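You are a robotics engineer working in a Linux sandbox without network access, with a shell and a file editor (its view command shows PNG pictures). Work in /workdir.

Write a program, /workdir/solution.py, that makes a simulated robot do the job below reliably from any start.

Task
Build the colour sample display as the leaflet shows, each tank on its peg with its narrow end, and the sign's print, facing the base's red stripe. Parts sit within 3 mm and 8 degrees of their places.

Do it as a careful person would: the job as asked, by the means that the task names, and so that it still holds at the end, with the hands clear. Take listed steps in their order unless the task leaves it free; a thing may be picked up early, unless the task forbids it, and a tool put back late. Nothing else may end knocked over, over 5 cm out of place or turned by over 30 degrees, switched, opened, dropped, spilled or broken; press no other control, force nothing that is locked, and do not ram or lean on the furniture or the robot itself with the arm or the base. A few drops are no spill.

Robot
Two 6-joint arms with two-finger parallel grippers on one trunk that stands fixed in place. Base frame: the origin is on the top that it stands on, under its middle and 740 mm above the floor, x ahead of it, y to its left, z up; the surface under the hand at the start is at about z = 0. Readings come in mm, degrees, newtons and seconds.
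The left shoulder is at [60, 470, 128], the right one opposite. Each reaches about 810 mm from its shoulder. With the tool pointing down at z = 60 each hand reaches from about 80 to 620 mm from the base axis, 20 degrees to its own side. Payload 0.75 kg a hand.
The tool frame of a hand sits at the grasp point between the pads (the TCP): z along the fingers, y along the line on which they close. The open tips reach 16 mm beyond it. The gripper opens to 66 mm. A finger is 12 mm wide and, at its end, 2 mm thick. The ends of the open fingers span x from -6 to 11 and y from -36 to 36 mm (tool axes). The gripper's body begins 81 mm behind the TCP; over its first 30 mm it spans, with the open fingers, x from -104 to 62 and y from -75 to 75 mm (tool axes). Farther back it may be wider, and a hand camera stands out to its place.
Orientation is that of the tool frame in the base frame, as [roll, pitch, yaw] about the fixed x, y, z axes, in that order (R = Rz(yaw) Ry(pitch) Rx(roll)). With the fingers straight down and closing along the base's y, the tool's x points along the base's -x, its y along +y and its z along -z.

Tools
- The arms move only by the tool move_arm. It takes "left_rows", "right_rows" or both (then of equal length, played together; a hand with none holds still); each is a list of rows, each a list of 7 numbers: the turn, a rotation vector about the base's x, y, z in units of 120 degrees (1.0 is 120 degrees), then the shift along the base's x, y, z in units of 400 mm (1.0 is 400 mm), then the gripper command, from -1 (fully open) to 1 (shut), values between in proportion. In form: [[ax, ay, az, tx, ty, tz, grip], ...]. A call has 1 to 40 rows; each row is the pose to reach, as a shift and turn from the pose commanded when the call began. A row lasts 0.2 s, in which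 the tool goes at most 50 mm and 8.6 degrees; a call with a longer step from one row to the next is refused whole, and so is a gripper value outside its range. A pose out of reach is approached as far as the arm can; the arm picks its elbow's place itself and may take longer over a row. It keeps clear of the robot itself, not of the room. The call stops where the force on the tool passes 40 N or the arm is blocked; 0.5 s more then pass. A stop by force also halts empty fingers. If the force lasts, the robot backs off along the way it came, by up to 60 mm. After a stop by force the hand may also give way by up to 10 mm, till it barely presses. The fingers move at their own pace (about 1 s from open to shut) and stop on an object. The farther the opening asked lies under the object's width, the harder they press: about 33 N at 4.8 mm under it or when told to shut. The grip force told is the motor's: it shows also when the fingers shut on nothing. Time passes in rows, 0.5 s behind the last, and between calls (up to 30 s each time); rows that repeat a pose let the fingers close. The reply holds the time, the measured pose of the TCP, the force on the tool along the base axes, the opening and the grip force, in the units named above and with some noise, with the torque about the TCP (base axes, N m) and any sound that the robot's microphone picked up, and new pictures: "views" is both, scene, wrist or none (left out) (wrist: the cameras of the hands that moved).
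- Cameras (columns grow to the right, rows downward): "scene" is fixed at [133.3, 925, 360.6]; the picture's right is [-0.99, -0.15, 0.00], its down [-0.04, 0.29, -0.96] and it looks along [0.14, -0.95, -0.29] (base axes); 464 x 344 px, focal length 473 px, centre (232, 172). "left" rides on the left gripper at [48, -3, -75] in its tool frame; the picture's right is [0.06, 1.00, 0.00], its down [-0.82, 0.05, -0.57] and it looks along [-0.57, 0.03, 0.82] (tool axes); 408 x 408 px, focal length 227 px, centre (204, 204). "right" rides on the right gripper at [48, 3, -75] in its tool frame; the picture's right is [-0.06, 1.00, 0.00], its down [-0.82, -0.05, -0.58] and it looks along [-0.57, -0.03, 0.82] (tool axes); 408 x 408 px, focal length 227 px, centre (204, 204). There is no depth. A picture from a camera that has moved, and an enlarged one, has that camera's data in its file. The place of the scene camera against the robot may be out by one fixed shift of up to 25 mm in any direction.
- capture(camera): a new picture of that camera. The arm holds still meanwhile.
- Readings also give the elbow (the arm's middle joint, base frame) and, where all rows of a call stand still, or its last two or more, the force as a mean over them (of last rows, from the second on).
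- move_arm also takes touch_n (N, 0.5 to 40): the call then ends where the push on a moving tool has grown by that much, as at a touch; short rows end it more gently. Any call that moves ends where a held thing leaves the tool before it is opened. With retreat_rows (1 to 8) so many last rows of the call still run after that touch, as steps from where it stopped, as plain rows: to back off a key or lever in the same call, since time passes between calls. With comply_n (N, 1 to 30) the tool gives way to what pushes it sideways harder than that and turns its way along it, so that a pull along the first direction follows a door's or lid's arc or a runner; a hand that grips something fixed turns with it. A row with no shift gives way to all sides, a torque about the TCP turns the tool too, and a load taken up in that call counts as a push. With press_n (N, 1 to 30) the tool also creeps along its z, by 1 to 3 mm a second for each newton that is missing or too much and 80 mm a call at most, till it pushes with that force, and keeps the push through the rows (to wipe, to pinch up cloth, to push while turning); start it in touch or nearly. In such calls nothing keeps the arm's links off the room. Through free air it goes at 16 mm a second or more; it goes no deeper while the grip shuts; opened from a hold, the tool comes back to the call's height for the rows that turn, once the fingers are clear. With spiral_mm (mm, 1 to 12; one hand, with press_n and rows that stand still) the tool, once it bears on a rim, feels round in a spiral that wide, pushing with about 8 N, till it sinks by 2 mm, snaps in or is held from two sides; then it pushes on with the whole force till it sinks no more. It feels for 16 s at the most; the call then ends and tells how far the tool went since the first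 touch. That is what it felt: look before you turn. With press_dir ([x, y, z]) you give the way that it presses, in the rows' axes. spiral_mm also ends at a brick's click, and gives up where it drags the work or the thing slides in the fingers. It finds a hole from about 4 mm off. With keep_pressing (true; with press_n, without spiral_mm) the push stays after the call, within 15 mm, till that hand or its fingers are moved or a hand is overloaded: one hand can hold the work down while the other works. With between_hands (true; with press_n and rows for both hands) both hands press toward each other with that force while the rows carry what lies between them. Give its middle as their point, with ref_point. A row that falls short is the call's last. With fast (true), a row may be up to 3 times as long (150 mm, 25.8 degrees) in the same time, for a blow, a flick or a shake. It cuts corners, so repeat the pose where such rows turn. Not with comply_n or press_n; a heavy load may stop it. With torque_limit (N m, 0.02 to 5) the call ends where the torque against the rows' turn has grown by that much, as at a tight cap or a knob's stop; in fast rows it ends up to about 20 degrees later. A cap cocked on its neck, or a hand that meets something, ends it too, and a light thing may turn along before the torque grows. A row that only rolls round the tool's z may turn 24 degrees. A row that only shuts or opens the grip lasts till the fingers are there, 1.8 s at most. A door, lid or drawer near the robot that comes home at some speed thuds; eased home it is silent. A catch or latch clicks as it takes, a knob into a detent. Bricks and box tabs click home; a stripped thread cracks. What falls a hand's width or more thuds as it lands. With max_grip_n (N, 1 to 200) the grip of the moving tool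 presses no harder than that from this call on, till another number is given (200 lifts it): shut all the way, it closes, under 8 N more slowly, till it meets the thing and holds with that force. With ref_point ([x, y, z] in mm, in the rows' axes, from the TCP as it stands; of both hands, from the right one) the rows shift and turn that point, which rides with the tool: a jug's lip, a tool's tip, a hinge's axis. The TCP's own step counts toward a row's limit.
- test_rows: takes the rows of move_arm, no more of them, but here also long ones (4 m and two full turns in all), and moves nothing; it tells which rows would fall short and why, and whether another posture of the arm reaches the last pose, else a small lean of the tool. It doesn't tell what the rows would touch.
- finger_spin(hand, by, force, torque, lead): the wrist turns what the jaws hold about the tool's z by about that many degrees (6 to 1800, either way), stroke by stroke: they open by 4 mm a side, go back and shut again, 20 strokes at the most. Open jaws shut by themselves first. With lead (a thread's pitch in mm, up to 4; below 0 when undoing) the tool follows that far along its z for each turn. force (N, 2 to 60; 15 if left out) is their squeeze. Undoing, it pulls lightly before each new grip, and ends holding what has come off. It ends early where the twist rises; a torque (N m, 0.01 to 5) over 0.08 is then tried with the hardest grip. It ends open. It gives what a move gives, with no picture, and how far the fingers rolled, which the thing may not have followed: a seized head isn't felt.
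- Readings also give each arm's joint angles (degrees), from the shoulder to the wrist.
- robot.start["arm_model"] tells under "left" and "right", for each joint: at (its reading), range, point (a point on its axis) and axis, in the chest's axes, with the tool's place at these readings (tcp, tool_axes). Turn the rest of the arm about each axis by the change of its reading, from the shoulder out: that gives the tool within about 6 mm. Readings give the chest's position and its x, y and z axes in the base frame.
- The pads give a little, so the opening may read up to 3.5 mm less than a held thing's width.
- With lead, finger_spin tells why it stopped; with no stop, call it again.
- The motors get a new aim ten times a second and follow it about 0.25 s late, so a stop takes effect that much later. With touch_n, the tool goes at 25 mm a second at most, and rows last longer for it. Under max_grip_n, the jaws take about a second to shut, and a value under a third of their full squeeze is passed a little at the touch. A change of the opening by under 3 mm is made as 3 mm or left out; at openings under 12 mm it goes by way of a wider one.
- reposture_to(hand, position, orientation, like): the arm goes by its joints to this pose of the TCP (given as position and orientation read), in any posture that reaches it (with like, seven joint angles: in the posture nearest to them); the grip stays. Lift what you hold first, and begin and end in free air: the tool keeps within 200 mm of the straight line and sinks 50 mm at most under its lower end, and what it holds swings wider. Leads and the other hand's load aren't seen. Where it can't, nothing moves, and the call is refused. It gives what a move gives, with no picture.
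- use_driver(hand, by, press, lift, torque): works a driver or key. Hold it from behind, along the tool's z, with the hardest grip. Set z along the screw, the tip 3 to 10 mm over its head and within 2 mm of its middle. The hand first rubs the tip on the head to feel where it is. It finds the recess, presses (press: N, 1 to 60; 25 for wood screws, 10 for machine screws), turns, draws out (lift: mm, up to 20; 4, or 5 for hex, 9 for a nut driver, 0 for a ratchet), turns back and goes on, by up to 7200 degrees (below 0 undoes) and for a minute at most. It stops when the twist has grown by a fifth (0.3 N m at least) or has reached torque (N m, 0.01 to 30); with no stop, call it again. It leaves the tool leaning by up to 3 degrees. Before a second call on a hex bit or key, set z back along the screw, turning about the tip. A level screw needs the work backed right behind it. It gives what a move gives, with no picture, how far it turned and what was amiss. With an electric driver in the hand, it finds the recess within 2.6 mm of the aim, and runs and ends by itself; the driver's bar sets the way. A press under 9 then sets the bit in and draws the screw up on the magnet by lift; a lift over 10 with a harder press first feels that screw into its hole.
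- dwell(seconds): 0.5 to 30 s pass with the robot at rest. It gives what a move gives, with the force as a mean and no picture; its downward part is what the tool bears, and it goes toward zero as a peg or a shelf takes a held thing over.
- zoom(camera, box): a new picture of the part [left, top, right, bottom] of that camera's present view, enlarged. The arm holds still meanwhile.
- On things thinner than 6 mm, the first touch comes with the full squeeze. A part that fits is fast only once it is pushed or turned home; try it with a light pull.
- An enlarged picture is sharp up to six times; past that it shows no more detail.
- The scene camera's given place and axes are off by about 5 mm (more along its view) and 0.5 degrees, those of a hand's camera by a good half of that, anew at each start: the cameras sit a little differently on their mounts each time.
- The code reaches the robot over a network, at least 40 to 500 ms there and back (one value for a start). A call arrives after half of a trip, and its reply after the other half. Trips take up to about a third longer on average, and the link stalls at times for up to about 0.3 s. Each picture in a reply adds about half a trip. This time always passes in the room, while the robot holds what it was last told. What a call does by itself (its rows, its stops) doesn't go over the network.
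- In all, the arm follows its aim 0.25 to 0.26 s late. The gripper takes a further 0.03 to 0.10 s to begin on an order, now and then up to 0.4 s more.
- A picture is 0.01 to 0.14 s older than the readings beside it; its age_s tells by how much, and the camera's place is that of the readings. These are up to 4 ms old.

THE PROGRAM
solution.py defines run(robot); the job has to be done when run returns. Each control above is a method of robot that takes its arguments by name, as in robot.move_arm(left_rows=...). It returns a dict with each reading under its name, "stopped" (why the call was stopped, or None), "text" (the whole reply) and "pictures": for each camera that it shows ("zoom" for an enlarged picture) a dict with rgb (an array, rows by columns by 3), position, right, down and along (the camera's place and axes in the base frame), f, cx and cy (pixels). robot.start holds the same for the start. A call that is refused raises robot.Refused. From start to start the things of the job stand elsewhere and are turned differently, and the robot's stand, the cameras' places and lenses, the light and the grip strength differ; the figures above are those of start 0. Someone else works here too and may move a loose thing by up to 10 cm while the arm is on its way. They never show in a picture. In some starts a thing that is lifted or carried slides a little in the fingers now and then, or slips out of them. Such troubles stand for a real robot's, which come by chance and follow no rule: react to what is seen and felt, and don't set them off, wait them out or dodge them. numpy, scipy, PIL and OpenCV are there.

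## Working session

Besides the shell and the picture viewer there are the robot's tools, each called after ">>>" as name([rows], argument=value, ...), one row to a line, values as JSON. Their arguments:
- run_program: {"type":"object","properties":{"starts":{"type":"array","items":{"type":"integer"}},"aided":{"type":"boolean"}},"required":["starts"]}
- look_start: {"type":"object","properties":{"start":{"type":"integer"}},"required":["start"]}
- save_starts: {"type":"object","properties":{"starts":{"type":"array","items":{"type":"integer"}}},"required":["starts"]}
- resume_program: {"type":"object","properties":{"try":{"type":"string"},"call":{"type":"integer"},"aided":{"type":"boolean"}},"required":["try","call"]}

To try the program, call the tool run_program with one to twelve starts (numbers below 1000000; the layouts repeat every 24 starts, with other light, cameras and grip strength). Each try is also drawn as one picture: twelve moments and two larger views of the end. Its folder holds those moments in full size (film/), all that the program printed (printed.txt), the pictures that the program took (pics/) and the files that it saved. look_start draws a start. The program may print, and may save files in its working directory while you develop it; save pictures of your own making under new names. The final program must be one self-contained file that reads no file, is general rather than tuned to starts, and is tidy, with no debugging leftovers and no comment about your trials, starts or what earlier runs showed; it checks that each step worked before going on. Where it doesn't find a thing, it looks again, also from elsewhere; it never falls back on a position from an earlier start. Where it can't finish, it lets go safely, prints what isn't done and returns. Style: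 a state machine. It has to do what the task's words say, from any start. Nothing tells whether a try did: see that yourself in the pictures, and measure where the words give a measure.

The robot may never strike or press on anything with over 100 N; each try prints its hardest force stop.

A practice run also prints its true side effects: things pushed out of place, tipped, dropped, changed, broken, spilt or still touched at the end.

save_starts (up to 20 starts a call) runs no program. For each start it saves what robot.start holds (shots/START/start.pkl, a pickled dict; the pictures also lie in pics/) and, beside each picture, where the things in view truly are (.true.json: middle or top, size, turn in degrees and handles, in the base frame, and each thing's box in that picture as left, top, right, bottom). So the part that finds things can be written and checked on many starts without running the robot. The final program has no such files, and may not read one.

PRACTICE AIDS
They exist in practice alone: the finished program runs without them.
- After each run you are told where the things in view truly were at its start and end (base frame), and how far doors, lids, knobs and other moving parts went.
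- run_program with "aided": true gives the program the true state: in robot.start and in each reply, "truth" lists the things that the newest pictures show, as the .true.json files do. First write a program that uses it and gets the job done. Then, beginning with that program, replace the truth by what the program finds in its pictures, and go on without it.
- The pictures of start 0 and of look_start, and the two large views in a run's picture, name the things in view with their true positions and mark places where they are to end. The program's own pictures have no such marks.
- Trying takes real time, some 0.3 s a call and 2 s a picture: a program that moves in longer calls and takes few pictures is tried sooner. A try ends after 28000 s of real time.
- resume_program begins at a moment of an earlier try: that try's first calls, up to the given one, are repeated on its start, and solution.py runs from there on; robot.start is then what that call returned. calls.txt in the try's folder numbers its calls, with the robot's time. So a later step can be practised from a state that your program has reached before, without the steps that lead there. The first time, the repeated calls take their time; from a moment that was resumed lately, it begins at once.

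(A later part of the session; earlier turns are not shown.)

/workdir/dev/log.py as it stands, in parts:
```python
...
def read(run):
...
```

```bash
cd /workdir; cat src/j_hands.py src/k_builder.py; cat dev/x6.py dev/log.py dev/rec.py
```

```text
# ----------------------------------------------------------------------------------------------
# Handling: picking a part up, passing it on, and seating it. A step that doesn't work raises a Setback.
# ----------------------------------------------------------------------------------------------
PAD_KEYS = PAD + np.outer((-12, 12), X)


def slide_spread(T, tool, turn=0.0, shift=0.0):
    """How a part at T may have slid in the tool's fingers, with some more play all round."""
    return play(T, np.array([1.5, 5, 3]) + turn, np.array([4, 1.5, 4]) + shift, tool @ pose(PAD))


class Hands:
    def __init__(self, cell, scout):
        self.cell, self.scout = cell, scout

    def reach(self, arm, tool):
        """Travels to a pose from which close work begins, and to which the hand goes back after it."""
        if not self.cell.travel(arm, arm.joints_for(tool)):
            raise Setback('no free way')
        arm.way_out = tool

    def withdraw(self, arm):
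        way_out, arm.way_out = arm.way_out, None
        if way_out is not None:
            arm.go(way_out, 0.5)

    def close_on(self, hold, tool, up):
        """Brings the open fingers in along -up to the tool pose and shuts them."""
        arm = hold.arm
        arm.go(shifted(tool, 9 * up), 0.5)
        if arm.settle(tool, PAD_KEYS, up, 1.3) > 4:
            raise Setback('the fingers did not get round the part')
        arm.set_opening(0)
        if not arm.grips(hold.width):
            raise Setback('the fingers did not shut on the part')

    def let_go(self, arm):
        arm.relax()
        part, arm.part = arm.part, None
        if part.holder is arm:
            part.T, part.holder = part.body[1], None
        arm.set_opening(opening_for(arm.width))

    def check_grip(self, arm):
        if not arm.grips(arm.width):
            raise Setback('the part has left the fingers')

    def pick(self, part, hold):
        arm = hold.arm
        arm.set_opening(opening_for(hold.width))
        for _ in range(3):
            planned, up = part.T, upward(part.T)
            self.reach(arm, shifted(off_the_table(planned @ hold.grasp, hold.width), HOVER * up))
            view = self.cell.look(arm, round_about(part, 12))
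            if not self.scout.recognise(part, view, [planned], lambda T: 0.6 * part.kind.spread(T)):
                raise Setback('the part is not where it was')
            if norm(difference(part.T @ hold.grasp, planned @ hold.grasp)) < 10:
                break
        tool = off_the_table(part.T @ hold.grasp, hold.width)
        arm.way_out = shifted(tool, HOVER * up)
        self.close_on(hold, tool, up)
        arm.part, arm.grasp, arm.width, part.holder = part, inv(part.T) @ tool, hold.width, arm
        arm.go(shifted(tool, 20 * up), 0.3)
        self.withdraw(arm)
        self.check_grip(arm)

    def hand_over(self, part, meeting, take):
        giver, taker = part.holder, take.arm
        taker.set_opening(opening_for(take.width))
        self.reach(giver, meeting @ giver.grasp)
        giver.way_out = None
        self.reach(taker, part.body[1] @ take.grasp @ pose(-HOVER * Z))
        self.check_grip(giver)
        T = part.body[1]
        view = self.cell.look(taker, round_about(part, 12))
        fit = locate([view], part.shape, T, slide_spread(T, giver.tool, 0.5, 2), enough=0.7)
        if fit.quality < 0.45:
            raise Setback('the part does not show in the other hand')
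        giver.grasp, tool = inv(fit.T) @ giver.tool, fit.T @ take.grasp
        spheres = placed(tool[None], hand_spheres(opening_for(take.width)))
        if gaps(spheres, giver.bodies())[0] < 4 or taker.room(tool) < 1:
            raise Setback('the part has slid too far for this hold')
        taker.way_out = tool @ pose(-HOVER * Z)
        self.close_on(take, tool, -tool[:3, 2])
        taker.part, taker.grasp, taker.width, taker.way_out, part.holder = part, take.grasp, take.width, None, taker
        giver.way_out = giver.tool @ pose(-HOVER * Z)
        self.let_go(giver)
        self.withdraw(giver)
        self.check_grip(taker)

    def set_down(self, part, spot):
        arm = part.holder
        self.reach(arm, shifted(spot @ arm.grasp, HOVER * Z))
        self.check_grip(arm)
        T = part.body[1]
        fit = locate([self.cell.look(arm, round_about(part, 10))], part.shape, T, slide_spread(T, arm.tool), enough=0.7)
        if fit.quality > 0.5:
            arm.grasp = inv(fit.T) @ arm.tool
        tool = off_the_table(spot @ arm.grasp, arm.width)
        arm.go(shifted(tool, 9 * Z), 0.4)
        arm.press(shifted(tool, -2 * Z), PAD_KEYS)
        self.let_go(arm)
        part.T = spot
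        self.withdraw(arm)

    # Seating
    def support(self, part):
        """What the part's place is measured against, in the base's frame, and the things that make it up."""
        cell = self.cell
        if part.shape is TANK:
            things = [shelf for shelf in cell.shelves if shelf.place[2, 3] == part.place[2, 3]]
            return Group([(SHELF, things[0].place)]), things
        panels = [panel for panel in cell.panels if panel.seated and panel is not part]
        base = base_shape([x for x in SLOTS if all(panel.place[0, 3] != x for panel in panels)])
        return Group([(base, np.eye(4))] + [(PANEL, panel.place) for panel in panels]), [cell.base] + panels

    def post_observer(self, arm, part, place, worker):
        """Takes a free arm to where its camera best shows the part at its place. False if there is no such spot."""
        def worth(camera):
            errors = (pose_error(camera, part.shape, T, [(support, base)] + others, keys),
                      pose_error(camera, support, base, [(part.shape, T)] + others, keys))
            return 1 / (0.1 + np.hypot(*errors)) ** 2

        cell, fitting, base = self.cell, FITTINGS[part.shape], self.cell.base.T
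        support, members = self.support(part)
        T, others = shifted(place, (fitting.depth + 10) * Z), cell.bodies(part, *members)
        keys = apply(T, fitting.keys)
        arm.set_opening(MAX_OPENING)
        qs = cell.viewpoints(arm, apply(T, part.shape.middle)[None] - 20 * Z, (200, 420), 120)
        for q in worker if len(qs) else []:
            qs = qs[gaps(arm.spheres(qs, MAX_OPENING), arm.other.bodies(q), 60.0) > 2 * MARGIN]
        return cell.go_to_best(arm, qs[:60], worth)

    def measure(self, part, arms, spread):
        """The part's fit against its support in these arms' cameras, as if the base were where it is believed to be."""
        cell, (shape, T) = self.cell, part.body
        support, members = self.support(part)
        base, others = cell.base.T, cell.bodies(part, *members)
        nearby = apply(base, support.skin)
        nearby = nearby[np.linalg.norm(nearby - apply(T, shape.middle), axis=1) < (120 if shape is TANK else 260)]
        views = [cell.look(arm, np.vstack([round_about(part, 8), nearby])) for arm in arms]
        frame = pose(T[:3, 3])
        for view in views:
            fit = locate([view], support, base, play(base, 0.4, 2.5, frame), [(shape, T)] + others, 0.7)
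            if fit.quality < 0.4 and fit.score < -30:
                raise Setback('the display is not where it was')
            view.T = base @ inv(fit.T) @ view.T
        fit = locate(views, shape, T, spread, [(support, base)] + others, 0.7)
        fit = relate(views, shape, fit.T, T, spread, (support, base), others, play(T, 0.3, 2.5))
        if fit.quality < 0.4 or fit.found < 20 or not shows_colour(views[0], part, fit.T, others):
            raise Setback('the part does not show where it should be')
        return fit

    def seat(self, part, place):
        """Puts the part in, measuring it against its support on the way, and lets go once it is home."""
        def tool_at(height):
            return cell.base.T @ fitting.approach(height) @ inv(cell.base.T) @ place @ arm.grasp

        def remeasure(looseness):
            self.check_grip(arm)
            fit = self.measure(part, arms, looseness * slide_spread(part.body[1], arm.tool))
            arm.grasp = inv(fit.T) @ arm.tool
            return fit.T

        cell, arm, fitting = self.cell, part.holder, FITTINGS[part.shape]
        self.reach(arm, tool_at(HOVER))
        arms = [arm]
        if part.shape is not TANK and self.post_observer(arm.other, part, place, [arm.q, arm.joints_for(tool_at(0))]):
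            arms.append(arm.other)
        remeasure(1)
        for _ in range(4):
            if min(arm.room(tool_at(height)) for height in (0, HOVER)) < -0.5:
                raise Setback('the place is out of reach with this hold')
            arm.way_out = tool_at(HOVER)
            arm.go(tool_at(fitting.depth + 16), 0.5)
            remeasure(0.5)
            keys = apply(inv(arm.grasp), fitting.keys)
            arm.settle(tool_at(fitting.depth + 2), keys, Z, 0.8)
            arm.press(tool_at(0), keys)
            shift, turn = off_by(part, remeasure(0.7), place)
            if shift < 3 and turn < 6:
                break
            arm.go(shifted(arm.tool, 6 * Z), 0.3)
        else:
            raise Setback('the part does not go in')
        self.let_go(arm)
        part.T, part.seated = place, True
        self.withdraw(arm)
        self.check_seated(part, arms)

    def check_seated(self, part, arms):
        place, part.seated = part.T, False
        fit = self.measure(part, arms, play(place, 2.5, (1.5, 1.5, 3)))
        shift, turn = off_by(part, fit.T, place)
        if shift > 3 or turn > 7:
            part.T = fit.T
            raise Setback('the part is not home')
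        part.seated = True


def off_by(part, T, place):
    """How far (mm) the farthest of the part's key points is from its place, and by how much it is turned."""
    keys = FITTINGS[part.shape].keys
    return np.linalg.norm(apply(T, keys) - apply(place, keys), axis=1).max(), norm(difference(T, place)[:3])


# ----------------------------------------------------------------------------------------------
# The job, as a state machine: each state is a method that returns the next one
# ----------------------------------------------------------------------------------------------
SURVEY_VIEWS, SIGHTINGS, MAX_SETBACKS = 6, 8, 8


class Builder:
    def __init__(self, robot):
        self.cell = Cell(robot)
        self.scout = Scout(self.cell)
        self.planner, self.hands = Planner(self.cell, self.scout), Hands(self.cell, self.scout)
        self.part = self.plan = None
        self.setbacks, self.abandoned = collections.Counter(), {}

    def run(self):
        state = self.survey
        while state is not None:
            try:
                state = state()
            except Setback as setback:
                state = self.recover(setback)

    # Getting ready
    def survey(self):
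        for arm in self.cell.arms:
            self.scout.survey(arm, SURVEY_VIEWS)
        return self.calibrate

    def calibrate(self):
        cell, scout = self.cell, self.scout
        calibration = scout.first_sighting()
        if calibration is None or not all(scout.calibrate(arm, calibration, SIGHTINGS) for arm in cell.arms[::-1]):
            raise Setback('the base was not seen well enough')
        cell.base.T = calibration.base()
        for view in scout.views:
            view.follow_calibration()
        return self.take_stock

    def take_stock(self):
        cell, scout = self.cell, self.scout
        scout.measure_walls()
        cell.leaflet.T = scout.identify(cell.leaflet, scout.views)
        if not scout.find_rack(list(zip(cell.panels + [cell.sign], IN_RACK))):
            raise Setback('the rack was not found')
        for part in cell.shelves + sorted(cell.tanks, key=lambda tank: tank.colour in SHADES):
            part.T = scout.identify(part, scout.views)
        return self.choose_part

    # One part after the other, in the leaflet's order
    def choose_part(self):
        cell = self.cell
        frame_stands = not any(part in self.abandoned for part in cell.panels + cell.shelves)
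        self.plan = None
        self.part = next((part for part in cell.parts if not part.seated and part not in self.abandoned), None)
        return self.find_part if self.part is not None and frame_stands else self.finish

    def find_part(self):
        if not self.scout.find(self.part):
            self.setbacks[self.part] += MAX_SETBACKS // 3
            raise Setback('it was not found')
        return self.make_plan

    def make_plan(self):
        self.plan = self.planner.plan(self.part)
        if self.plan is None:
            self.setbacks[self.part] += 1
            raise Setback('there is no way to take it to its place')
        if self.part.holder is None:
            return self.pick
        return self.hand_over if self.plan.taker else self.relay if self.plan.relay else self.seat

    def pick(self):
        self.hands.pick(self.part, self.plan.hold)
        return self.make_plan

    def hand_over(self):
        self.hands.hand_over(self.part, self.plan.goal, self.plan.taker)
        return self.make_plan

    def relay(self):
        self.hands.set_down(self.part, self.plan.goal)
        return self.find_part

    def seat(self):
        self.hands.seat(self.part, self.plan.goal)
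        return self.choose_part

    # When a step fails
    def recover(self, setback):
        """Frees the hands from their close work, and picks the state in which to go on."""
        part = self.part
        self.setbacks[part] += 1
        if self.plan is not None:
            self.planner.failed.append((part, self.plan.hold))
            self.plan = None
        for arm in self.cell.arms:
            try:
                if arm.part is not None and not arm.grips(arm.width):
                    self.hands.let_go(arm)
                elif arm.part is None and arm.grip == 1:
                    arm.set_opening(opening_for(arm.opening + 5))
                self.hands.withdraw(arm)
            except Setback:
                self.setbacks[part] += 1
        if self.setbacks[part] > MAX_SETBACKS:
            self.abandoned[part] = str(setback)
            return self.finish if part is None else self.put_aside
        if part is None:
            return self.survey if self.cell.base.T is None else self.take_stock
        return self.find_part if part.holder is None else self.make_plan

    def put_aside(self):
        """Lays a part that can't be placed on the table."""
        part, arm = self.part, self.part.holder
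        for spot in self.planner.spots(part, [arm])[:60] if arm else []:
            if len(self.planner.usable(arm, part, spot, Holds(arm.width, [arm.grasp], [0])).poses):
                self.hands.set_down(part, spot)
                break
        return self.choose_part

    def finish(self):
        for arm in self.cell.arms:
            try:
                self.cell.travel(arm, PARKED)
            except Setback as setback:
                print(f'The {arm.name} arm was not parked: {setback}.')
        for part in self.cell.parts:
            if not part.seated:
                print(f'Not done: {part.name}, {self.abandoned.get(part, "as an earlier step is not done")}.')


def run(robot):
    Builder(robot).run()
# development harness: traces what the program does
import time,pickle,traceback,os
np.set_printoptions(precision=1,suppress=True,linewidth=220)
TR=open('trace.txt','w');CTX={'t':0,'n':0}
def say(*a): print(f"[{CTX['n']} {CTX['t']:.0f}s]",*a,file=TR,flush=True)
class Rec2(Recorder):
    def _put(s,name,kw,r):
        if name!='start': CTX['n']+=1
        CTX['t']=r.get('time',CTX['t']);CTX['last']=r;super()._put(name,kw,r)
def wrap(owner,name,after=None,before=None):
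    f=owner[name] if isinstance(owner,dict) else getattr(owner,name)
    def g(*a,**k):
        if before: before(*a,**k)
        t=time.process_time();r=f(*a,**k)
        if after: after(r,time.process_time()-t,*a,**k)
        return r
    g.__name__=name
    if isinstance(owner,dict): owner[name]=g
    else: setattr(owner,name,g)
def P(T): return 'None' if T is None else f'{T[:3,3]} y{yaw_of(T):.1f} t{tilt_of(T):.1f}'
def snapshot(b):
    c=b.cell
    return dict(arms=[{k:getattr(a,k) for k in('errors','slop','wood','grasp','width','q','aim','grip','opening','way_out')}|{'part':a.part and c.things.index(a.part)} for a in c.arms],
                things=[(t.T,t.seated) for t in c.things],walls=c.walls.T,part=b.part and c.things.index(b.part),plain=b.scout.plain)
def instrument(robot,b):
    c=b.cell
    for st in 'survey calibrate take_stock choose_part find_part make_plan pick hand_over relay seat put_aside review finish'.split():
        if hasattr(Builder,st): wrap(Builder,st,before=lambda s,st=st:(robot.note('state',st,CTX['n'],snapshot(s)),say('==',st,s.part.name if s.part else '') if st not in('choose_part','make_plan') else 0))
    wrap(Builder,'recover',before=lambda s,e:say('!!! SETBACK',e,'openings',[a.opening for a in c.arms]))
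    def looked(v,t,cell,arm,points=None): v.n=CTX['n'];robot.note('view',arm.name,v.q,arm.opening,arm.other.q,arm.other.opening,v.n,snapshot(b))
    wrap(Cell,'look',looked)
    wrap(Scout,'identify',lambda r,t,s,th,V,*a:say(' identify',th.name,P(r),f'{t:.1f}s'))
    wrap(Scout,'recognise',lambda r,t,s,th,v,G,sp:say(' recognise',th.name,r,P(th.T),'d',difference(th.T,G[0]),'q',CTX['q'][-len(G):],f'{t:.1f}s'))
    CTX['q']=[]
    def located(f,t,V,shape,T,*a,**k):
        CTX['q'].append(round(f.quality,2))
        if c.base.T is not None: robot.note('fit',[getattr(v,'n',0) for v in V],[v.T for v in V],next((n for n in('PANEL','SHELF','SIGN','TANK','BASE','LEAFLET') if globals()[n] is shape),'GROUP'),T,f.T,f.quality,CTX['n'])
        CTX.setdefault('fits',[]).append((f,T))
    wrap(globals(),'locate',located)
    def measured(f,t,h,part,arms,sp):
        F=CTX['fits'][-len(arms)-1:];B=inv(c.base.T);rel=difference(B@f.T,part.place)
        if abs(rel[2])>90: rel=difference(B@f.T,part.place@HALF_TURN)
        robot.note('measure',c.things.index(part),f.T,f.covariance,CTX['n'])
        say('  measure',' '.join(f'anchor {x.quality:.2f}/{x.found:.0f} {norm(apply(x.T@inv(T),f.T[:3,3])-f.T[:3,3]):.1f}' for x,T in F[:-1]),f'q {f.quality:.2f}/{f.found:.0f} d',difference(f.T,F[-1][1]),'rel',rel,f'{t:.1f}s')
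    wrap(Hands,'measure',measured)
    wrap(Planner,'plan',lambda p,t,s,part:say(' plan',None if p is None else (f'{p.cost:.1f}',p.hold.arm.name,'H' if p.taker else 'R' if p.relay else 'D',p.hold.width,apply(p.hold.grasp,PAD),f'lean {180-tilt_of(p.hold.grasp):.0f}',f'goal {p.goal[:3,3]}'),f'{t:.1f}s'))
    def mark(*a,**k): CTX['n0']=CTX['n']
    wrap(Arm,'settle',lambda r,t,a,T,k,up,tol:say('  settle',CTX['n']-CTX['n0'],f'steps, off {r:.1f}'),mark)
    wrap(Arm,'press',lambda r,t,a,T,k:say('  press',CTX['n']-CTX['n0'],'steps',a.misses(T,k,Z)[0].mean(0),f'{a.misses(T,k,Z)[1]:.1f}','push',(a.forward(a.aim)-a.forward(a.resting_aim(a.q)))[:3,3]),mark)
    wrap(Hands,'close_on',lambda r,t,h,hold,*a:say('  closed',hold.arm.opening))
    wrap(Hands,'post_observer',lambda r,t,*a:say('  observer',r,f'{t:.1f}s'))
    wrap(Scout,'calibrate',lambda r,t,s,arm,cal,n:say(' calibrated',arm.name,r,len(cal.sightings[arm]),P(cal.base())))
    wrap(Scout,'measure_walls',lambda r,t,s:say(' walls',c.walls.T[:2,3]))
    wrap(Cell,'travel',lambda r,t,*a:r or say('  travel failed',f'{t:.1f}s'))
def run(robot):
    robot=Rec2(robot);b=Builder(robot);instrument(robot,b)
    if 'cell' in globals().get('HOOKS',{}): HOOKS['cell'](robot,b)
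    try: b.run()
    except Exception: traceback.print_exc(file=TR);raise
    finally: robot.note('state','end',CTX['n'],snapshot(b));say('END',sum(p.seated for p in b.cell.parts),f'cpu {time.process_time():.0f}')
import pickle,glob,zlib,os,json,numpy as np
from PIL import Image
def rundir(run):
    a,_,b=str(run).partition('_');return glob.glob(f'/workdir/runs/{int(a):03d}_start{b or "*"}')[0]
class Pic(dict):
    def __missing__(s,k):
        if k=='rgb': return np.array(Image.open(s['file']).convert('RGB'))
        raise KeyError(k)
def read(run):
    d=rundir(run);L=[]
    with open(d+'/log.pkl','rb') as f:
        while True:
            try: L.append(pickle.load(f))
            except (EOFError,pickle.UnpicklingError): break
    c=d+'/crc.json'
    if os.path.exists(c): m={int(k):v for k,v in json.load(open(c)).items()}
    else:
        m={zlib.crc32(np.array(Image.open(f).convert('RGB'))[::7,::7].tobytes()):f for f in glob.glob(d+'/pics/*.png')}
        json.dump(m,open(c,'w'))
    for n,k,r in L:
        for cam,p in r.get('pictures',{}).items(): r['pictures'][cam]=Pic(p,file=m.get(p['crc']))
    return L
class Recorder:
    """development only: logs every call"""
    def __init__(s, robot):
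        s._r = robot; s.start = robot.start; s.Refused = robot.Refused
        s._f = open('log.pkl', 'wb'); s._put('start', {}, robot.start)
    def _put(s, name, kw, r):
        import pickle, zlib
        d = dict(r)
        d['pictures'] = {c: {**{k: v for k, v in p.items() if k != 'rgb'}, 'crc': zlib.crc32(p['rgb'][::7, ::7].tobytes())} for c, p in r.get('pictures', {}).items()}
        pickle.dump((name, kw, d), s._f); s._f.flush()
    def note(s, *a):
        import pickle
        pickle.dump(('note', a, {}), s._f); s._f.flush()
    def __getattr__(s, name):
        def call(**kw):
            r = getattr(s._r, name)(**kw); s._put(name, kw, r); return r
        return call
```

```bash
cd /workdir; cut -c1-230 runs/014_start4/trace.txt | sed -n 14,200p
```

```text
[69 168s]  identify red tank [ 511.6 -417.9   -0.1] y-91.1 t0.0 1.4s
[69 168s]  identify orange tank [ 435.6 -327.6    0.1] y-75.8 t0.0 1.2s
[69 168s]  identify yellow tank [ 302.4 -489.7    0.6] y-164.3 t0.0 1.5s
[69 168s]  identify green tank [ 276.  -309.7    0.2] y-53.5 t0.0 1.6s
[69 168s]  identify black tank [ 195.3 -401.4   -0.2] y-17.2 t0.0 7.5s
[69 168s]  identify white tank [ 467.2 -108.3    1.4] y-131.1 t0.0 2.3s
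[69 168s] == find_part side panel
[71 191s]  recognise side panel True [324.9 347.8  19.9] y-87.0 t0.1 d [-0.1 -0.  -0.1  0.3  0.1  0.2] q [0.83] 0.1s
[71 191s]  plan ('2.0', 'left', 'D', 6, array([ 0.,  2., 51.]), 'lean 0', 'goal [291.3  94.4  20. ]') 0.3s
[71 191s] == pick side panel
[74 198s]  recognise side panel True [324.2 347.1  19.9] y-87.0 t0.2 d [-0.1 -0.1  0.  -0.7 -0.8  0. ] q [0.95] 0.1s
[78 203s]   settle 3 steps, off 0.4
[79 204s]   closed 5.2
[81 207s]  plan ('0.7', 'left', 'D', 6, array([-0.,  2., 51.]), 'lean 0', 'goal [291.3  94.4  20. ]') 0.1s
[81 207s] == seat side panel
[84 214s]   observer True 1.7s
[86 214s]   measure anchor 0.91/54 4.3 anchor 0.82/108 1.0 q 0.81/344 d [-0.1 -0.3  0.1  1.9 -0.  -0. ] rel [ 0.2 -0.1 -0.2  0.1  3.3 60.8] 0.4s
[89 217s]   measure anchor 0.90/37 0.5 anchor 0.80/106 1.0 q 0.90/410 d [ 0.1  0.5 -0.1 -0.8  0.7  0.4] rel [-0.2 -0.   0.3 -0.5  0.1 29. ] 0.5s
[93 222s]   settle 4 steps, off 1.3
[99 228s]   press 6 steps [ 0.3 -1.2  0. ] 0.6 push [ -1.5  -0.8 -11.9]
[101 228s]   measure anchor 0.89/54 6.3 anchor 0.81/40 0.8 q 0.75/277 d [ 0.6  0.2 -0.2  0.1 -0.  -0.4] rel [-0.1  0.1 -0.1  1.2  0.3  0.2] 0.4s
[106 233s]   measure anchor 0.96/95 1.2 anchor 0.89/61 0.8 q 0.86/429 d [ 0.1 -0.2 -0.1  0.3 -0.4  0.6] rel [ 0.2  0.  -0.1  0.5  0.3  0.6] 0.5s
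[106 233s] == find_part side panel
[110 240s]  recognise side panel True [322.6 393.2  20.4] y-86.9 t0.2 d [ 0.1 -0.  -0.   0.4  0.5  0.6] q [0.85] 0.1s
[110 240s]  plan ('11.9', 'left', 'H', 6, array([ 0. ,  2. , 52.3]), 'lean 15', 'goal [190.7  46.  117.5]') 0.3s
[110 240s] == pick side panel
[114 246s]  recognise side panel True [322.2 392.3  20.1] y-86.9 t0.1 d [-0.1 -0.  -0.  -0.4 -0.9 -0.3] q [0.95] 0.1s
[117 250s]   settle 2 steps, off 1.2
[118 251s]   closed 5.2
[120 254s]  plan ('10.8', 'left', 'H', 6, array([-0. ,  2. , 52.3]), 'lean 15', 'goal [315.7 -80.5  90. ]') 0.2s
[120 254s] == hand_over side panel
[134 282s]   settle 6 steps, off 1.2
[135 283s]   closed 5.2
[138 287s]  plan ('1.2', 'right', 'D', 6, array([ -0. , -58. ,  17.1]), 'lean 30', 'goal [ 319.2 -131.8   20.1]') 0.1s
[138 287s] == seat side panel
[143 311s]   observer True 2.4s
[145 311s]   measure anchor 0.86/41 0.1 anchor 0.88/258 0.4 q 0.89/350 d [ 1.  -2.9  0.9  7.4  2.5 -7. ] rel [ 2.8  0.1  0.8  0.3  7.4 48.8] 1.3s
[148 314s]   measure anchor 0.85/78 4.6 anchor 0.97/219 0.5 q 0.83/305 d [ 0.4  0.4  0.1  1.   0.7 -0.2] rel [-0.2  0.7  0.4 -3.4 -1.3 28.9] 1.7s
[154 322s]   settle 6 steps, off 1.6
[169 338s]   press 15 steps [1.4 3.7 0. ] 0.6 push [  1.1 -11.9 -18.2]
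[171 338s]   measure anchor 0.90/75 4.7 anchor 0.93/183 0.7 q 0.43/146 d [-0.5 -5.  -1.1  0.4 -1.4 10.3] rel [ 5.2 -0.5 -0.8 -2.   2.  11. ] 1.9s
[175 343s]   measure anchor 0.85/49 0.3 anchor 0.95/236 0.5 q 0.47/184 d [-0.   0.9  0.1 -1.7  1.1 -3.3] rel [-0.7  0.3 -0.2 -0.8  0.  25.9] 1.7s
[187 358s]   settle 12 steps, off 1.2
[198 370s]   press 11 steps [1.8 4.4 0. ] 2.5 push [ -1.2 -14.2 -26.1]
[200 370s]   measure anchor 0.89/78 3.2 anchor 0.95/187 0.9 q 0.46/169 d [ 0.8 -6.5  0.   2.4  0.7 15.1] rel [ 7.   0.3  0.5 -4.5  4.7 17.6] 1.9s
[204 375s]   measure anchor 0.86/57 0.8 anchor 0.95/230 0.5 q 0.48/199 d [ 0.6 -2.4  0.2  2.9  1.7  3.7] rel [ 2.7  0.4  0.5 -1.4  2.1 32.5] 1.5s
[209 383s]   settle 5 steps, off 1.2
[219 394s]   press 10 steps [2.  4.3 0. ] 10.4 push [ -5.6 -15.6 -25.2]
[221 394s]   measure anchor 0.92/82 2.6 anchor 0.96/183 0.9 q 0.46/170 d [ 0.8 -5.7 -0.2  2.2  1.3  7.4] rel [ 6.5  0.5  0.4 -5.   4.7 17.8] 2.0s
[225 399s]   measure anchor 0.88/78 0.6 anchor 0.96/233 0.5 q 0.41/168 d [ 0.5 -0.9  0.  -0.2  0.9  0.9] rel [ 0.8  0.4 -0.  -0.5  0.4 29.5] 1.7s
[231 408s]   settle 6 steps, off 0.6
[235 412s]   press 4 steps [1.1 1.4 0. ] 15.1 push [ 0.  -4.5 -7.7]
[237 412s]   measure anchor 0.90/84 2.8 anchor 0.95/203 0.6 q 0.51/183 d [ 0.  -0.1 -0.2  0.7  0.8  0.1] rel [ 0.3  0.4 -0.3 -1.9  2.  15.2] 1.8s
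[238 415s] !!! SETBACK the part does not go in openings [65.5, 5.2]
[239 417s]  plan ('1.2', 'right', 'D', 6, array([ -1.5, -62.1,  15.6]), 'lean 7', 'goal [ 319.2 -131.8   20.1]') 0.1s
[239 417s] == seat side panel
[240 420s]   observer True 2.2s
[242 420s]   measure anchor 0.93/119 0.8 anchor 0.97/295 0.8 q 0.85/363 d [  2.1 -13.6   0.    5.9   1.7   7.5] rel [14.9  0.8 -0.1 -1.6  8.  70.7] 1.3s
[245 423s]   measure anchor 0.96/159 1.5 anchor 0.96/238 0.7 q 0.73/274 d [-0.  -0.1  0.2  0.4  1.4 -0.8] rel [ 0.3 -0.1  0.6 -1.5  1.3 29.1] 1.3s
[257 438s]   settle 12 steps, off 1.5
[265 447s]   press 8 steps [-0.6 -0.8  0. ] -0.7 push [  2.1  -1.6 -10.4]
[267 447s]   measure anchor 0.94/108 1.9 anchor 0.97/209 0.9 q 0.78/195 d [0.3 0.3 0.1 0.3 0.6 0.1] rel [-0.3  0.6  0.2  0.2 -0.3 -0.6] 0.5s
[272 451s]   measure anchor 0.96/212 3.0 anchor 0.97/250 1.1 q 0.86/256 d [-0.2 -0.3 -0.2  0.1 -0.5  0.6] rel [ 0.3 -0.2 -0.2  0.5  0.   0.6] 0.5s
[272 451s] == find_part shelf
[275 458s]  recognise shelf True [ 390.9 -222.6   23.5] y2.2 t0.3 d [-0.2 -0.   0.1  0.4 -0.5 -0.3] q [0.92] 0.1s
[275 458s]  plan ('2.2', 'right', 'D', 56, array([ 0. ,  0. , -3.2]), 'lean 15', 'goal [260.5 -24.2  55.9]') 1.0s
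[275 458s] == pick shelf
[277 463s]  recognise shelf True [ 391.3 -222.3   23.2] y2.2 t0.1 d [-0.2  0.2 -0.   0.4  0.3 -0.3] q [0.88] 0.1s
[282 469s]   settle 4 steps, off 1.5
[283 471s]   closed 55.4
[285 474s]  plan ('0.9', 'right', 'D', 56, array([-0. ,  0. , -3.2]), 'lean 15', 'goal [260.5 -24.2  55.9]') 0.5s
[285 474s] == seat shelf
[290 490s]   observer True 2.6s
[292 490s]   measure anchor 0.90/64 0.6 anchor 0.86/261 0.6 q 0.89/524 d [-0.3 -0.2 -0.1 -0.4  0.7 -5.2] rel [ 0.4 -0.1 -0.3 -3.  -6.6 54.1] 1.4s
[295 493s]   measure anchor 0.70/42 0.7 anchor 0.91/285 0.8 q 0.91/501 d [ 0.1 -0.  -0.1 -0.3  1.2 -0.1] rel [ 0.4  0.3 -0.  -4.  -7.4 24.3] 0.6s
[300 500s]   settle 5 steps, off 0.4
[307 507s]   press 7 steps [0.  2.5 0. ] 0.6 push [  0.5  -6.7 -16.8]
[309 507s]   measure anchor 0.84/150 1.3 anchor 0.75/250 4.3 q 0.78/431 d [-0.1 -0.4  0.1 -0.1  0.   0.2] rel [ 0.6  0.5  0.2 -2.5  0.2  0.8] 1.2s
[313 511s]   measure anchor 0.68/37 0.6 anchor 0.91/282 1.1 q 0.92/507 d [ 0.3  0.2  0.1 -0.6  1.2  0.4] rel [-0.1  0.6  0.2 -1.9 -7.1 24.5] 1.4s
[319 520s]   settle 6 steps, off 0.7
[327 528s]   press 8 steps [-0.1  2.4  0. ] 0.8 push [ -0.3  -8.4 -20.6]
[329 528s]   measure anchor 0.86/155 1.3 anchor 0.74/246 4.6 q 0.71/387 d [ 0.3 -0.4 -0.   0.3  0.   0.2] rel [ 0.7  0.8 -0.  -2.4  0.4  0.9] 1.3s
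[333 533s]   measure anchor 0.68/39 0.8 anchor 0.91/273 1.4 q 0.85/473 d [-0.3  0.4  0.1 -0.5  0.9 -0.2] rel [-0.4 -0.1  0.  -3.1 -5.8 23.9] 1.4s
[345 548s]   settle 12 steps, off 1.4
[351 554s]   press 6 steps [0.1 0.6 0. ] 0.4 push [  0.1  -4.  -13.2]
[353 554s]   measure anchor 0.86/145 1.6 anchor 0.85/287 2.3 q 0.84/456 d [-0.4 -0.3 -0.1 -0.2  2.1  0.8] rel [ 0.3 -0.1 -0.  -2.7  0.2  1.2] 1.6s
[357 559s]   measure anchor 0.73/37 0.6 anchor 0.91/275 1.2 q 0.93/520 d [ 0.3  0.6  0.1 -0.1 -0.2 -0.6] rel [-0.5  0.5  0.  -0.3 -5.6 23. ] 0.7s
[363 567s]   settle 6 steps, off 0.8
[369 573s]   press 6 steps [0.2 2.1 0. ] 0.7 push [ -1.6  -7.6 -16.2]
[371 573s]   measure anchor 0.89/160 1.0 anchor 0.75/249 4.1 q 0.81/449 d [-0.3 -0.3 -0.2  0.4 -2.9  0.8] rel [ 0.6  0.2 -0.2  0.9  0.4  1.5] 1.7s
[376 579s]   measure anchor 0.89/281 0.7 anchor 0.89/361 1.1 q 0.89/458 d [ 0.2 -0.3  0.  -0.1  1.1  0.8] rel [ 0.4  0.2  0.  -1.1  0.1  0.8] 0.4s
[376 579s] == find_part shelf
[378 583s]  recognise shelf True [409.2 229.8  23.5] y-175.7 t0.1 d [ 0.4 -0.1  0.1  0.4  0.6 -0.8] q [0.93] 0.0s
[378 583s]  plan ('2.6', 'left', 'D', 56, array([ 0. ,  0. , -3.2]), 'lean 15', 'goal [323.9 -16.4  94.1]') 0.6s
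[378 583s] == pick shelf
[381 588s]  recognise shelf True [408.8 228.7  23.8] y-175.7 t0.3 d [ 0.2  0.   0.  -0.4 -1.1  0.3] q [0.89] 0.1s
[384 592s]   settle 2 steps, off 0.9
[385 594s]   closed 55.4
[387 596s]  plan ('0.8', 'left', 'D', 56, array([ 0. , -0. , -3.2]), 'lean 15', 'goal [323.9 -16.4  94.1]') 0.4s
[387 596s] == seat shelf
[394 615s]   observer True 2.4s
[396 615s]   measure anchor 0.93/96 0.8 anchor 0.88/235 0.7 q 0.77/335 d [-0.2 -0.1 -0.2  0.1 -1.9 -1.3] rel [ 0.2 -0.4 -0.4  1.  -9.1 61. ] 0.4s
[399 617s]   measure anchor 0.86/94 0.4 anchor 0.87/170 0.7 q 0.86/418 d [ 0.2  0.6  0.1 -1.5 -0.1 -1. ] rel [-0.6 -0.2  0.1  2.7 -8.5 23.6] 0.3s
[411 630s]   settle 12 steps, off 2.6
[417 636s]   press 6 steps [ 0.7 -0.9  0. ] -0.0 push [ -4.3   3.2 -14.8]
[419 636s]   measure anchor 0.83/76 0.8 anchor 0.87/150 0.8 q 0.86/411 d [ 0.3 -0.  -0.  -1.   0.7  0.4] rel [ 0.2  0.   0.1  0.1 -0.4  0.4] 0.4s
[424 641s]   measure anchor 0.89/175 0.3 anchor 0.88/181 0.5 q 0.91/437 d [ 0.2 -0.6  0.1 -0.4 -0.1  0.4] rel [ 0.7  0.1  0.1  0.1 -0.4  0.4] 0.3s
[424 641s] == find_part blue tank
[430 653s]  recognise blue tank True [ 354.4 -390.6    0.8] y-19.6 t0.2 d [ 0.1  0.1 -4.4 -0.4  1.   0.8] q [0.8, 0.39] 0.5s
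[430 653s]  plan ('4.0', 'right', 'D', 29.5, array([-0. ,  8. ,  9.1]), 'lean 30', 'goal [314.  64.  94.]') 0.1s
[430 653s] == pick blue tank
[433 658s]  recognise blue tank True [ 354.3 -390.4    1.2] y-21.3 t0.2 d [-0.1 -0.  -1.7 -0.1  0.1  0.3] q [0.84] 0.1s
[437 663s]   settle 3 steps, off 0.5
[438 664s]   closed 28.1
[440 667s]  plan ('2.5', 'right', 'D', 29.5, array([-0. ,  8. ,  9.1]), 'lean 30', 'goal [314.  64.  94.]') 0.0s
[440 667s] == seat blue tank
[444 681s]   measure anchor 0.92/74 0.7 q 0.76/104 d [ 0.9  2.5 -2.3 -1.3  0.6 -1.6] rel [-2.5  1.1 -1.8  1.2 -3.4 62.4] 0.2s
[446 683s]   measure anchor 0.89/92 0.1 q 0.81/81 d [-0.2 -3.5  0.2  0.8  0.9 -1.8] rel [ 3.4 -0.7 -0.2  0.9  4.3 17.9] 0.6s
[452 690s]   settle 6 steps, off 0.7
[459 698s]   press 7 steps [0.2 0.3 0. ] -1.6 push [  2.6  -3.1 -12.2]
[460 698s]   measure anchor 0.79/103 1.8 q 0.84/82 d [-1.3 -1.5  0.1  0.5  0.3  0.4] rel [ 1.2 -1.3  0.2 -0.5  0.7 -1.2] 0.2s
[464 702s]   measure anchor 0.94/151 3.5 q 0.89/93 d [-1.7  0.5 -0.1  0.6  0.1 -4.3] rel [-0.7 -1.7 -0.1 -0.   0.6 -4.3] 0.2s
[464 702s] !!! SETBACK the part is not home openings [66.1, 44.1]
[464 702s] == find_part blue tank
[467 714s]  recognise blue tank True [315.6  63.3  92.9] y-83.0 t1.8 d [ 0.   0.2  0.1  0.9 -0.9  3.2] q [0.86, 0.39] 0.6s
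[467 714s]  plan ('4.4', 'left', 'D', 29.5, array([-0. ,  8. ,  7.9]), 'lean 10', 'goal [314.  64.  94.]') 0.2s
[467 714s] == pick blue tank
[471 726s]  recognise blue tank True [315.1  64.5  94.5] y-83.3 t1.5 d [ 0.3 -0.2 -0.3 -0.5  1.2  1.5] q [0.85] 0.3s
[475 731s]   settle 3 steps, off 0.9
[476 732s]   closed 28.1
[478 735s]  plan ('2.0', 'left', 'D', 29.5, array([-0. ,  8. ,  7.9]), 'lean 10', 'goal [314.  64.  94.]') 0.0s
[478 735s] == seat blue tank
[480 736s]   measure anchor 0.95/252 2.0 q 0.74/109 d [ 0.8 -0.4  0.8 -0.5 -0.1 -1.4] rel [ 0.6  0.6  1.1  1.  -1.  59.6] 0.2s
[482 738s]   measure anchor 0.91/261 1.9 q 0.92/94 d [ 0.2  0.4  1.5 -1.9  0.2  0.9] rel [-0.6 -0.1  1.4  0.3 -3.7 25.7] 0.4s
[486 743s]   settle 4 steps, off 1.6
[492 750s]   press 6 steps [ 0.5 -2.3  0. ] -0.7 push [ -4.2   1.2 -12.4]
[493 750s]   measure anchor 0.92/211 1.5 q 0.89/85 d [-0.7 -0.1  0.2 -1.1  1.5  0.7] rel [ 0.4 -1.2  0.4  0.7 -0.7  0. ] 0.5s
[497 754s]   measure anchor 0.86/301 2.0 q 0.89/94 d [ 0.3 -0.7  1.4 -0.  -0.4  1. ] rel [ 0.7  0.2  1.4  0.4 -0.1  1. ] 0.2s
[497 754s] == find_part purple tank
[500 761s]  recognise purple tank True [ 566.4 -356.9    1.6] y-83.1 t0.3 d [-0.3  0.   4.  -0.4  0.3  1.2] q [0.87, 0.5] 0.4s
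[500 761s]  plan ('3.6', 'right', 'D', 29.5, array([0. , 8. , 7.9]), 'lean 10', 'goal [320.6  10.4  94.1]') 0.1s
[500 761s] == pick purple tank
[503 768s]  recognise purple tank True [ 567.  -356.7    1.3] y-84.0 t0.5 d [-0.2  0.  -0.9  0.6  0.2 -0.3] q [0.87] 0.0s
[510 776s]   settle 6 steps, off 1.6
[511 777s]   closed 28.1
[513 780s]  plan ('2.5', 'right', 'D', 29.5, array([-0. ,  8. ,  7.9]), 'lean 10', 'goal [320.6  10.4  94.1]') 0.1s
[513 780s] == seat purple tank
[516 789s]   measure anchor 0.64/217 1.5 q 0.84/84 d [-0.4  4.5  1.1  0.1 -0.7  1.9] rel [-4.5  0.2  1.4  0.5 -1.7 65.3] 0.8s
[518 791s]   measure anchor 0.74/227 1.0 q 0.87/66 d [ 0.  -0.7 -0.   0.9  0.4 -0.4] rel [ 0.7 -0.2 -0.2  1.6  1.6 21.6] 0.2s
[522 796s]   settle 4 steps, off 0.5
[529 804s]   press 7 steps [0.9 0.6 0. ] -1.6 push [ -4.4   0.  -12.6]
[530 804s]   measure anchor 0.90/213 7.9 q 0.88/68 d [-0.3  5.4  0.2 -2.4 -1.3  1. ] rel [-5.4  0.4  0.3  0.5 -1.6 -0.5] 0.5s
[534 809s]   measure anchor 0.70/264 1.0 q 0.89/73 d [-0.9  2.1 -0.4 -1.2 -0.4  0.4] rel [-2.2 -0.6 -0.4  0.3 -1.3  0.4] 0.2s
[534 809s] == find_part black tank
[539 817s]  recognise black tank True [ 198.1 -401.4   -0.5] y-12.7 t0.2 d [ 0.2 -0.1  4.5  2.8  0.  -0.4] q [0.82, 0.52] 0.4s
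[539 817s]  plan ('4.8', 'right', 'D', 29.5, array([0. , 8. , 7.9]), 'lean 10', 'goal [327.3 -43.2  94.1]') 0.1s
[539 817s] == pick black tank
[542 824s]  recognise black tank True [ 198.3 -400.2   -0.2] y-10.5 t0.2 d [-0.   0.   2.2  0.2  1.2  0.3] q [0.8] 0.1s
[543 826s] !!! SETBACK row 4 (row 4: the arm would meet the robot's body; short by 9.0 mm and 1.0 degrees) openings [44.1, 44.1]
[544 828s] == find_part black tank
[547 832s]  recognise black tank True [ 198.  -401.6   -2.1] y-11.6 t0.2 d [-0.3 -0.2 -1.1 -0.4 -1.4 -1.9] q [0.8, 0.43] 0.7s
[547 832s]  plan ('7.3', 'right', 'D', 29.5, array([-0. ,  8. ,  7.9]), 'lean 10', 'goal [327.3 -43.2  94.1]') 0.1s
[547 832s] == pick black tank
[550 840s]  recognise black tank True [ 198.1 -401.1   -0.9] y-11.0 t0.3 d [-0.1 -0.1  0.6  0.2  0.5  1.1] q [0.81] 0.0s
[551 842s] !!! SETBACK row 2 (row 2: the arm would meet the robot's body; short by 3.0 mm and 0.0 degrees) openings [44.1, 44.1]
[552 843s] == find_part black tank
[555 847s]  recognise black tank True [ 198. -401.    0.] y-10.5 t0.5 d [ 0.1 -0.2  0.5 -0.2  0.1  1. ] q [0.87, 0.45] 0.7s
[555 847s]  plan ('11.0', 'right', 'D', 29.5, array([0. , 8. , 7.9]), 'lean 10', 'goal [327.3 -43.2  94.1]') 0.2s
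[555 847s] == pick black tank
[558 855s]  recognise black tank True [ 198.6 -400.    -0.1] y-10.3 t0.7 d [-0.3 -0.   0.1  0.7  1.  -0.2] q [0.86] 0.1s
[559 857s] !!! SETBACK row 4 (row 4: the arm would meet the robot's body; short by 7.0 mm and 0.0 degrees) openings [44.1, 44.1]
[560 858s] == find_part black tank
[563 863s]  recognise black tank True [ 198.3 -400.6   -0. ] y-11.2 t1.0 d [-0.2 -0.3 -0.8 -0.3 -0.6  0.1] q [0.84, 0.44] 0.7s
[563 863s]  plan ('10.5', 'right', 'R', 29.5, array([0. , 8. , 9.1]), 'lean 30', 'goal [ 211.9 -261.1    0. ]') 1.8s
[563 863s] == pick black tank
[566 869s]  recognise black tank True [ 198.5 -400.5   -0.5] y-11.1 t1.1 d [-0.2  0.   0.1  0.2  0.1 -0.4] q [0.85] 0.1s
[570 874s]   settle 3 steps, off 0.3
[571 875s]   closed 28.1
[573 878s]  plan ('8.9', 'right', 'R', 29.5, array([-0. ,  8. ,  9.1]), 'lean 30', 'goal [ 357.5 -321.3    0. ]') 1.0s
[573 878s] == relay black tank
[584 892s]   press 8 steps [3. 1. 0.] 1.8 push [-12.1  -3.6 -21.9]
[587 897s] == find_part black tank
[590 901s]  recognise black tank True [ 362.5 -319.7   -3.3] y69.7 t0.1 d [-0.1 -0.1 -0.1  5.   1.7 -3.3] q [0.8, 0.44] 1.0s
[590 901s]  plan ('3.2', 'right', 'D', 29.5, array([-0. ,  8. ,  7.9]), 'lean 10', 'goal [327.3 -43.2  94.1]') 0.3s
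[590 901s] == pick black tank
[593 909s]  recognise black tank True [ 362.3 -319.2   -2.5] y70.5 t0.0 d [ 0.   0.1  0.8 -0.2  0.4  0.8] q [0.82] 0.1s
[602 919s]   settle 8 steps, off 1.2
```

```bash
cd /workdir; cat dev/lib.py dev/fake.py dev/ed.py; ls runs/014_start4; python3 - <<'E'
import sys;sys.path.insert(0,'dev')
import log
L=log.read('14_4')
for n,k,r in L:
    if n=='zoom' :
        print(r.keys()); 
        for t in r['truth']: print(t)
        break
E
```

```text
import sys,glob,os
sys.path[:0]=['/workdir/dev','/workdir/tmp']
exec(compile(''.join(open(f).read() for f in sorted(glob.glob('/workdir/src/*.py'))),'/workdir/tmp/all.py','exec'))
open('/workdir/tmp/all.py','w').write(''.join(open(f).read() for f in sorted(glob.glob('/workdir/src/*.py'))))
import log,time,pickle,json
from mont import mont
np.set_printoptions(precision=2,suppress=True,linewidth=200)
def camT(p):
    u,_,v=np.linalg.svd(np.array([p['right'],p['down'],p['along']],float).T);return pose(p['position'],u@v)
def draw(view,bodies,k=1,others=(),sp=4):
    im=cv2.resize(view.rgb,None,fx=k,fy=k,interpolation=cv2.INTER_CUBIC)
    for i,(sh,T) in enumerate(bodies):
        P,n=outline(view,sh,T,[b for j,b in enumerate(bodies) if j!=i]+list(others),sp)
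        if not len(P): continue
        uv=view.project(apply(T,P));o,w=view.edges_across(uv,n,2)
        for u,oo,ww in zip(uv,o,w):
            x,y=np.round((u+.5)*k-.5).astype(int);im[y:y+1+(k>1),x:x+1+(k>1)]=(0,255,0) if ww>.3 and abs(oo)<1.2 else (255,0,255)
    return im
"""kinematic stand-in robot for offline checks"""
from lib import *
class Fake:
    class Refused(Exception): pass
    def __init__(s,start=0):
        s.start=pickle.load(open(f'/workdir/shots/{start}/start.pkl','rb'));s.r={k:v for k,v in s.start.items()};s.calls=0;s.rows=0
        s.arms={n:Arm(s,n) for n in('left','right')};s.cmd={n:a.forward(a.aim) for n,a in s.arms.items()}
    def move_arm(s,**k):
        s.calls+=1
        for n,a in s.arms.items():
            if n+'_rows' in k:
                rows=np.array(k[n+'_rows']);s.rows+=len(rows);assert len(rows)<=40
                Ts=[s.cmd[n]]+[nudge(s.cmd[n],r[:6]*([120]*3+[400]*3)) for r in rows]
                for A,B in zip(Ts,Ts[1:]): d=difference(A,B);assert norm(d[:3])<8.6 and norm(d[3:])<50,d
                s.cmd[n]=Ts[-1];q=a.inverse(Ts[-1]);a.q=q+SAG*a.loads(q);T=a.forward(a.q)
                s.r[n+'_position']=T[:3,3];s.r[n+'_orientation']=Rotation.from_matrix(T[:3,:3]).as_euler('xyz',degrees=True);s.r[n+'_opening']=33*(1-rows[-1][6])
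        return dict(s.r,stopped=None)
    def capture(s,camera):
        a=s.arms[camera];T=a.forward(a.q)@a.nominal_mount
        return {'pictures':{camera:dict(s.start['pictures'][camera],position=T[:3,3],right=T[:3,0],down=T[:3,1],along=T[:3,2])}}
    def note(s,*a): pass
def mkview(c,p,name,opening=66,other_q=None,other_opening=66):
    a=c.left if name=='left' else c.right
    a.q=a.inverse(camT(p)@inv(a.nominal_mount));a.opening=opening
    if other_q is not None: a.other.q,a.other.opening=other_q,other_opening
    return View(a,p)
def truth(L,which=0):
    """every thing listed in the log (first sighting of each)"""
    out={}
    for n,k,r in L:
        tr=r.get('truth') or []
        for t in (tr['things'] if isinstance(tr,dict) else tr):
            key=t['name']+str(np.round(np.array(t['centre'])/8))
            out.setdefault(key,t)
    return list(out.values())
def views_of(L,c):
    V=[];p=None
    for n,k,r in L:
        if n in('capture','zoom'): p=list(r['pictures'].values())[0];tr=r.get('truth')
        if n=='note' and k[0]=='view':
            v=mkview(c,p,k[1],k[3],k[4],k[5]);v.truth=tr;v.file=p['file'];V.append(v)
    return V
def sub(p,a,b,n=1):
    p='/workdir/src/'+p if '/' not in p else p
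    s=open(p).read();assert a in s,(p,a);open(p,'w').write(s.replace(a,b,n))
def between(p,a,b,new):
    p='/workdir/src/'+p if '/' not in p else p
    s=open(p).read();i=s.index(a);j=len(s) if b is None else s.index(b,i);open(p,'w').write(s[:i]+new+s[j:])
calls.txt
film
film.png
log.pkl
pics
printed.txt
solution.py
trace.txt
dict_keys(['stopped', 'text', '1.30 times; it has an f, cx and cy of its own', 'truth', 'pictures'])
{'name': 'black display base', 'centre': [298.0, -23.0, 10.0], 'size': [280.0, 176.0, 20.0], 'yaw': -83.0, 'tilt': 0, 'foot_top_z': [0.0, 20.0]}
{'name': 'stepped side panel', 'centre': [329.0, 344.0, 64.0], 'size': [6.0, 146.0, 117.0], 'yaw': -87.0, 'tilt': 0, 'foot_top_z': [5.0, 122.0]}
{'name': 'stepped side panel', 'centre': [327.0, 389.0, 64.0], 'size': [6.0, 146.0, 117.0], 'yaw': -87.0, 'tilt': 0, 'foot_top_z': [5.0, 122.0]}
{'name': 'pegged shelf', 'centre': [413.0, 225.0, 23.0], 'size': [254.0, 56.0, 14.0], 'yaw': 4.0, 'tilt': 0, 'foot_top_z': [16.0, 31.0]}
{'name': 'pegged shelf', 'centre': [391.0, -226.0, 23.0], 'size': [254.0, 56.0, 14.0], 'yaw': 2.0, 'tilt': 0, 'foot_top_z': [16.0, 31.0]}
{'name': 'orange sample tank', 'centre': [435.0, -331.0, 13.0], 'size': [29.0, 52.0, 27.0], 'yaw': -73.0, 'tilt': 0, 'foot_top_z': [0.0, 27.0]}
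{'name': 'yellow sample tank', 'centre': [301.0, -492.0, 13.0], 'size': [29.0, 52.0, 27.0], 'yaw': -167.0, 'tilt': 0, 'foot_top_z': [0.0, 27.0]}
{'name': 'green sample tank', 'centre': [275.0, -311.0, 13.0], 'size': [29.0, 52.0, 27.0], 'yaw': -57.0, 'tilt': 0, 'foot_top_z': [0.0, 27.0]}
{'name': 'blue sample tank', 'centre': [353.0, -393.0, 13.0], 'size': [29.0, 52.0, 27.0], 'yaw': -22.0, 'tilt': 0, 'foot_top_z': [0.0, 27.0]}
{'name': 'purple sample tank', 'centre': [565.0, -361.0, 13.0], 'size': [29.0, 52.0, 27.0], 'yaw': -84.0, 'tilt': 0, 'foot_top_z': [0.0, 27.0]}
{'name': 'black sample tank', 'centre': [197.0, -402.0, 13.0], 'size': [29.0, 52.0, 27.0], 'yaw': -11.0, 'tilt': 0, 'foot_top_z': [0.0, 27.0]}
{'name': 'white sample tank', 'centre': [468.0, -113.0, 13.0], 'size': [29.0, 52.0, 27.0], 'yaw': -130.0, 'tilt': 0, 'foot_top_z': [0.0, 27.0]}
{'name': 'teal header sign', 'centre': [322.0, 299.0, 40.0], 'size': [250.0, 3.0, 72.0], 'yaw': 3.0, 'tilt': 0, 'foot_top_z': [4.0, 76.0]}
{'name': 'shelf rest', 'centre': [391.0, -226.0, 8.0], 'size': [170.0, 36.0, 16.0], 'yaw': 2.0, 'tilt': 0, 'foot_top_z': [0.0, 16.0]}
{'name': 'teal vinyl stripe', 'centre': [402.0, 486.0, 70.0], 'size': [102.0, 12.0, 0.0], 'yaw': -180.0, 'tilt': 0, 'foot_top_z': [70.0, 71.0]}
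{'name': 'slotted rack', 'centre': [320.0, 344.0, 9.0], 'size': [124.0, 274.0, 18.0], 'yaw': -87.0, 'tilt': 0, 'foot_top_z': [0.0, 18.0]}
```

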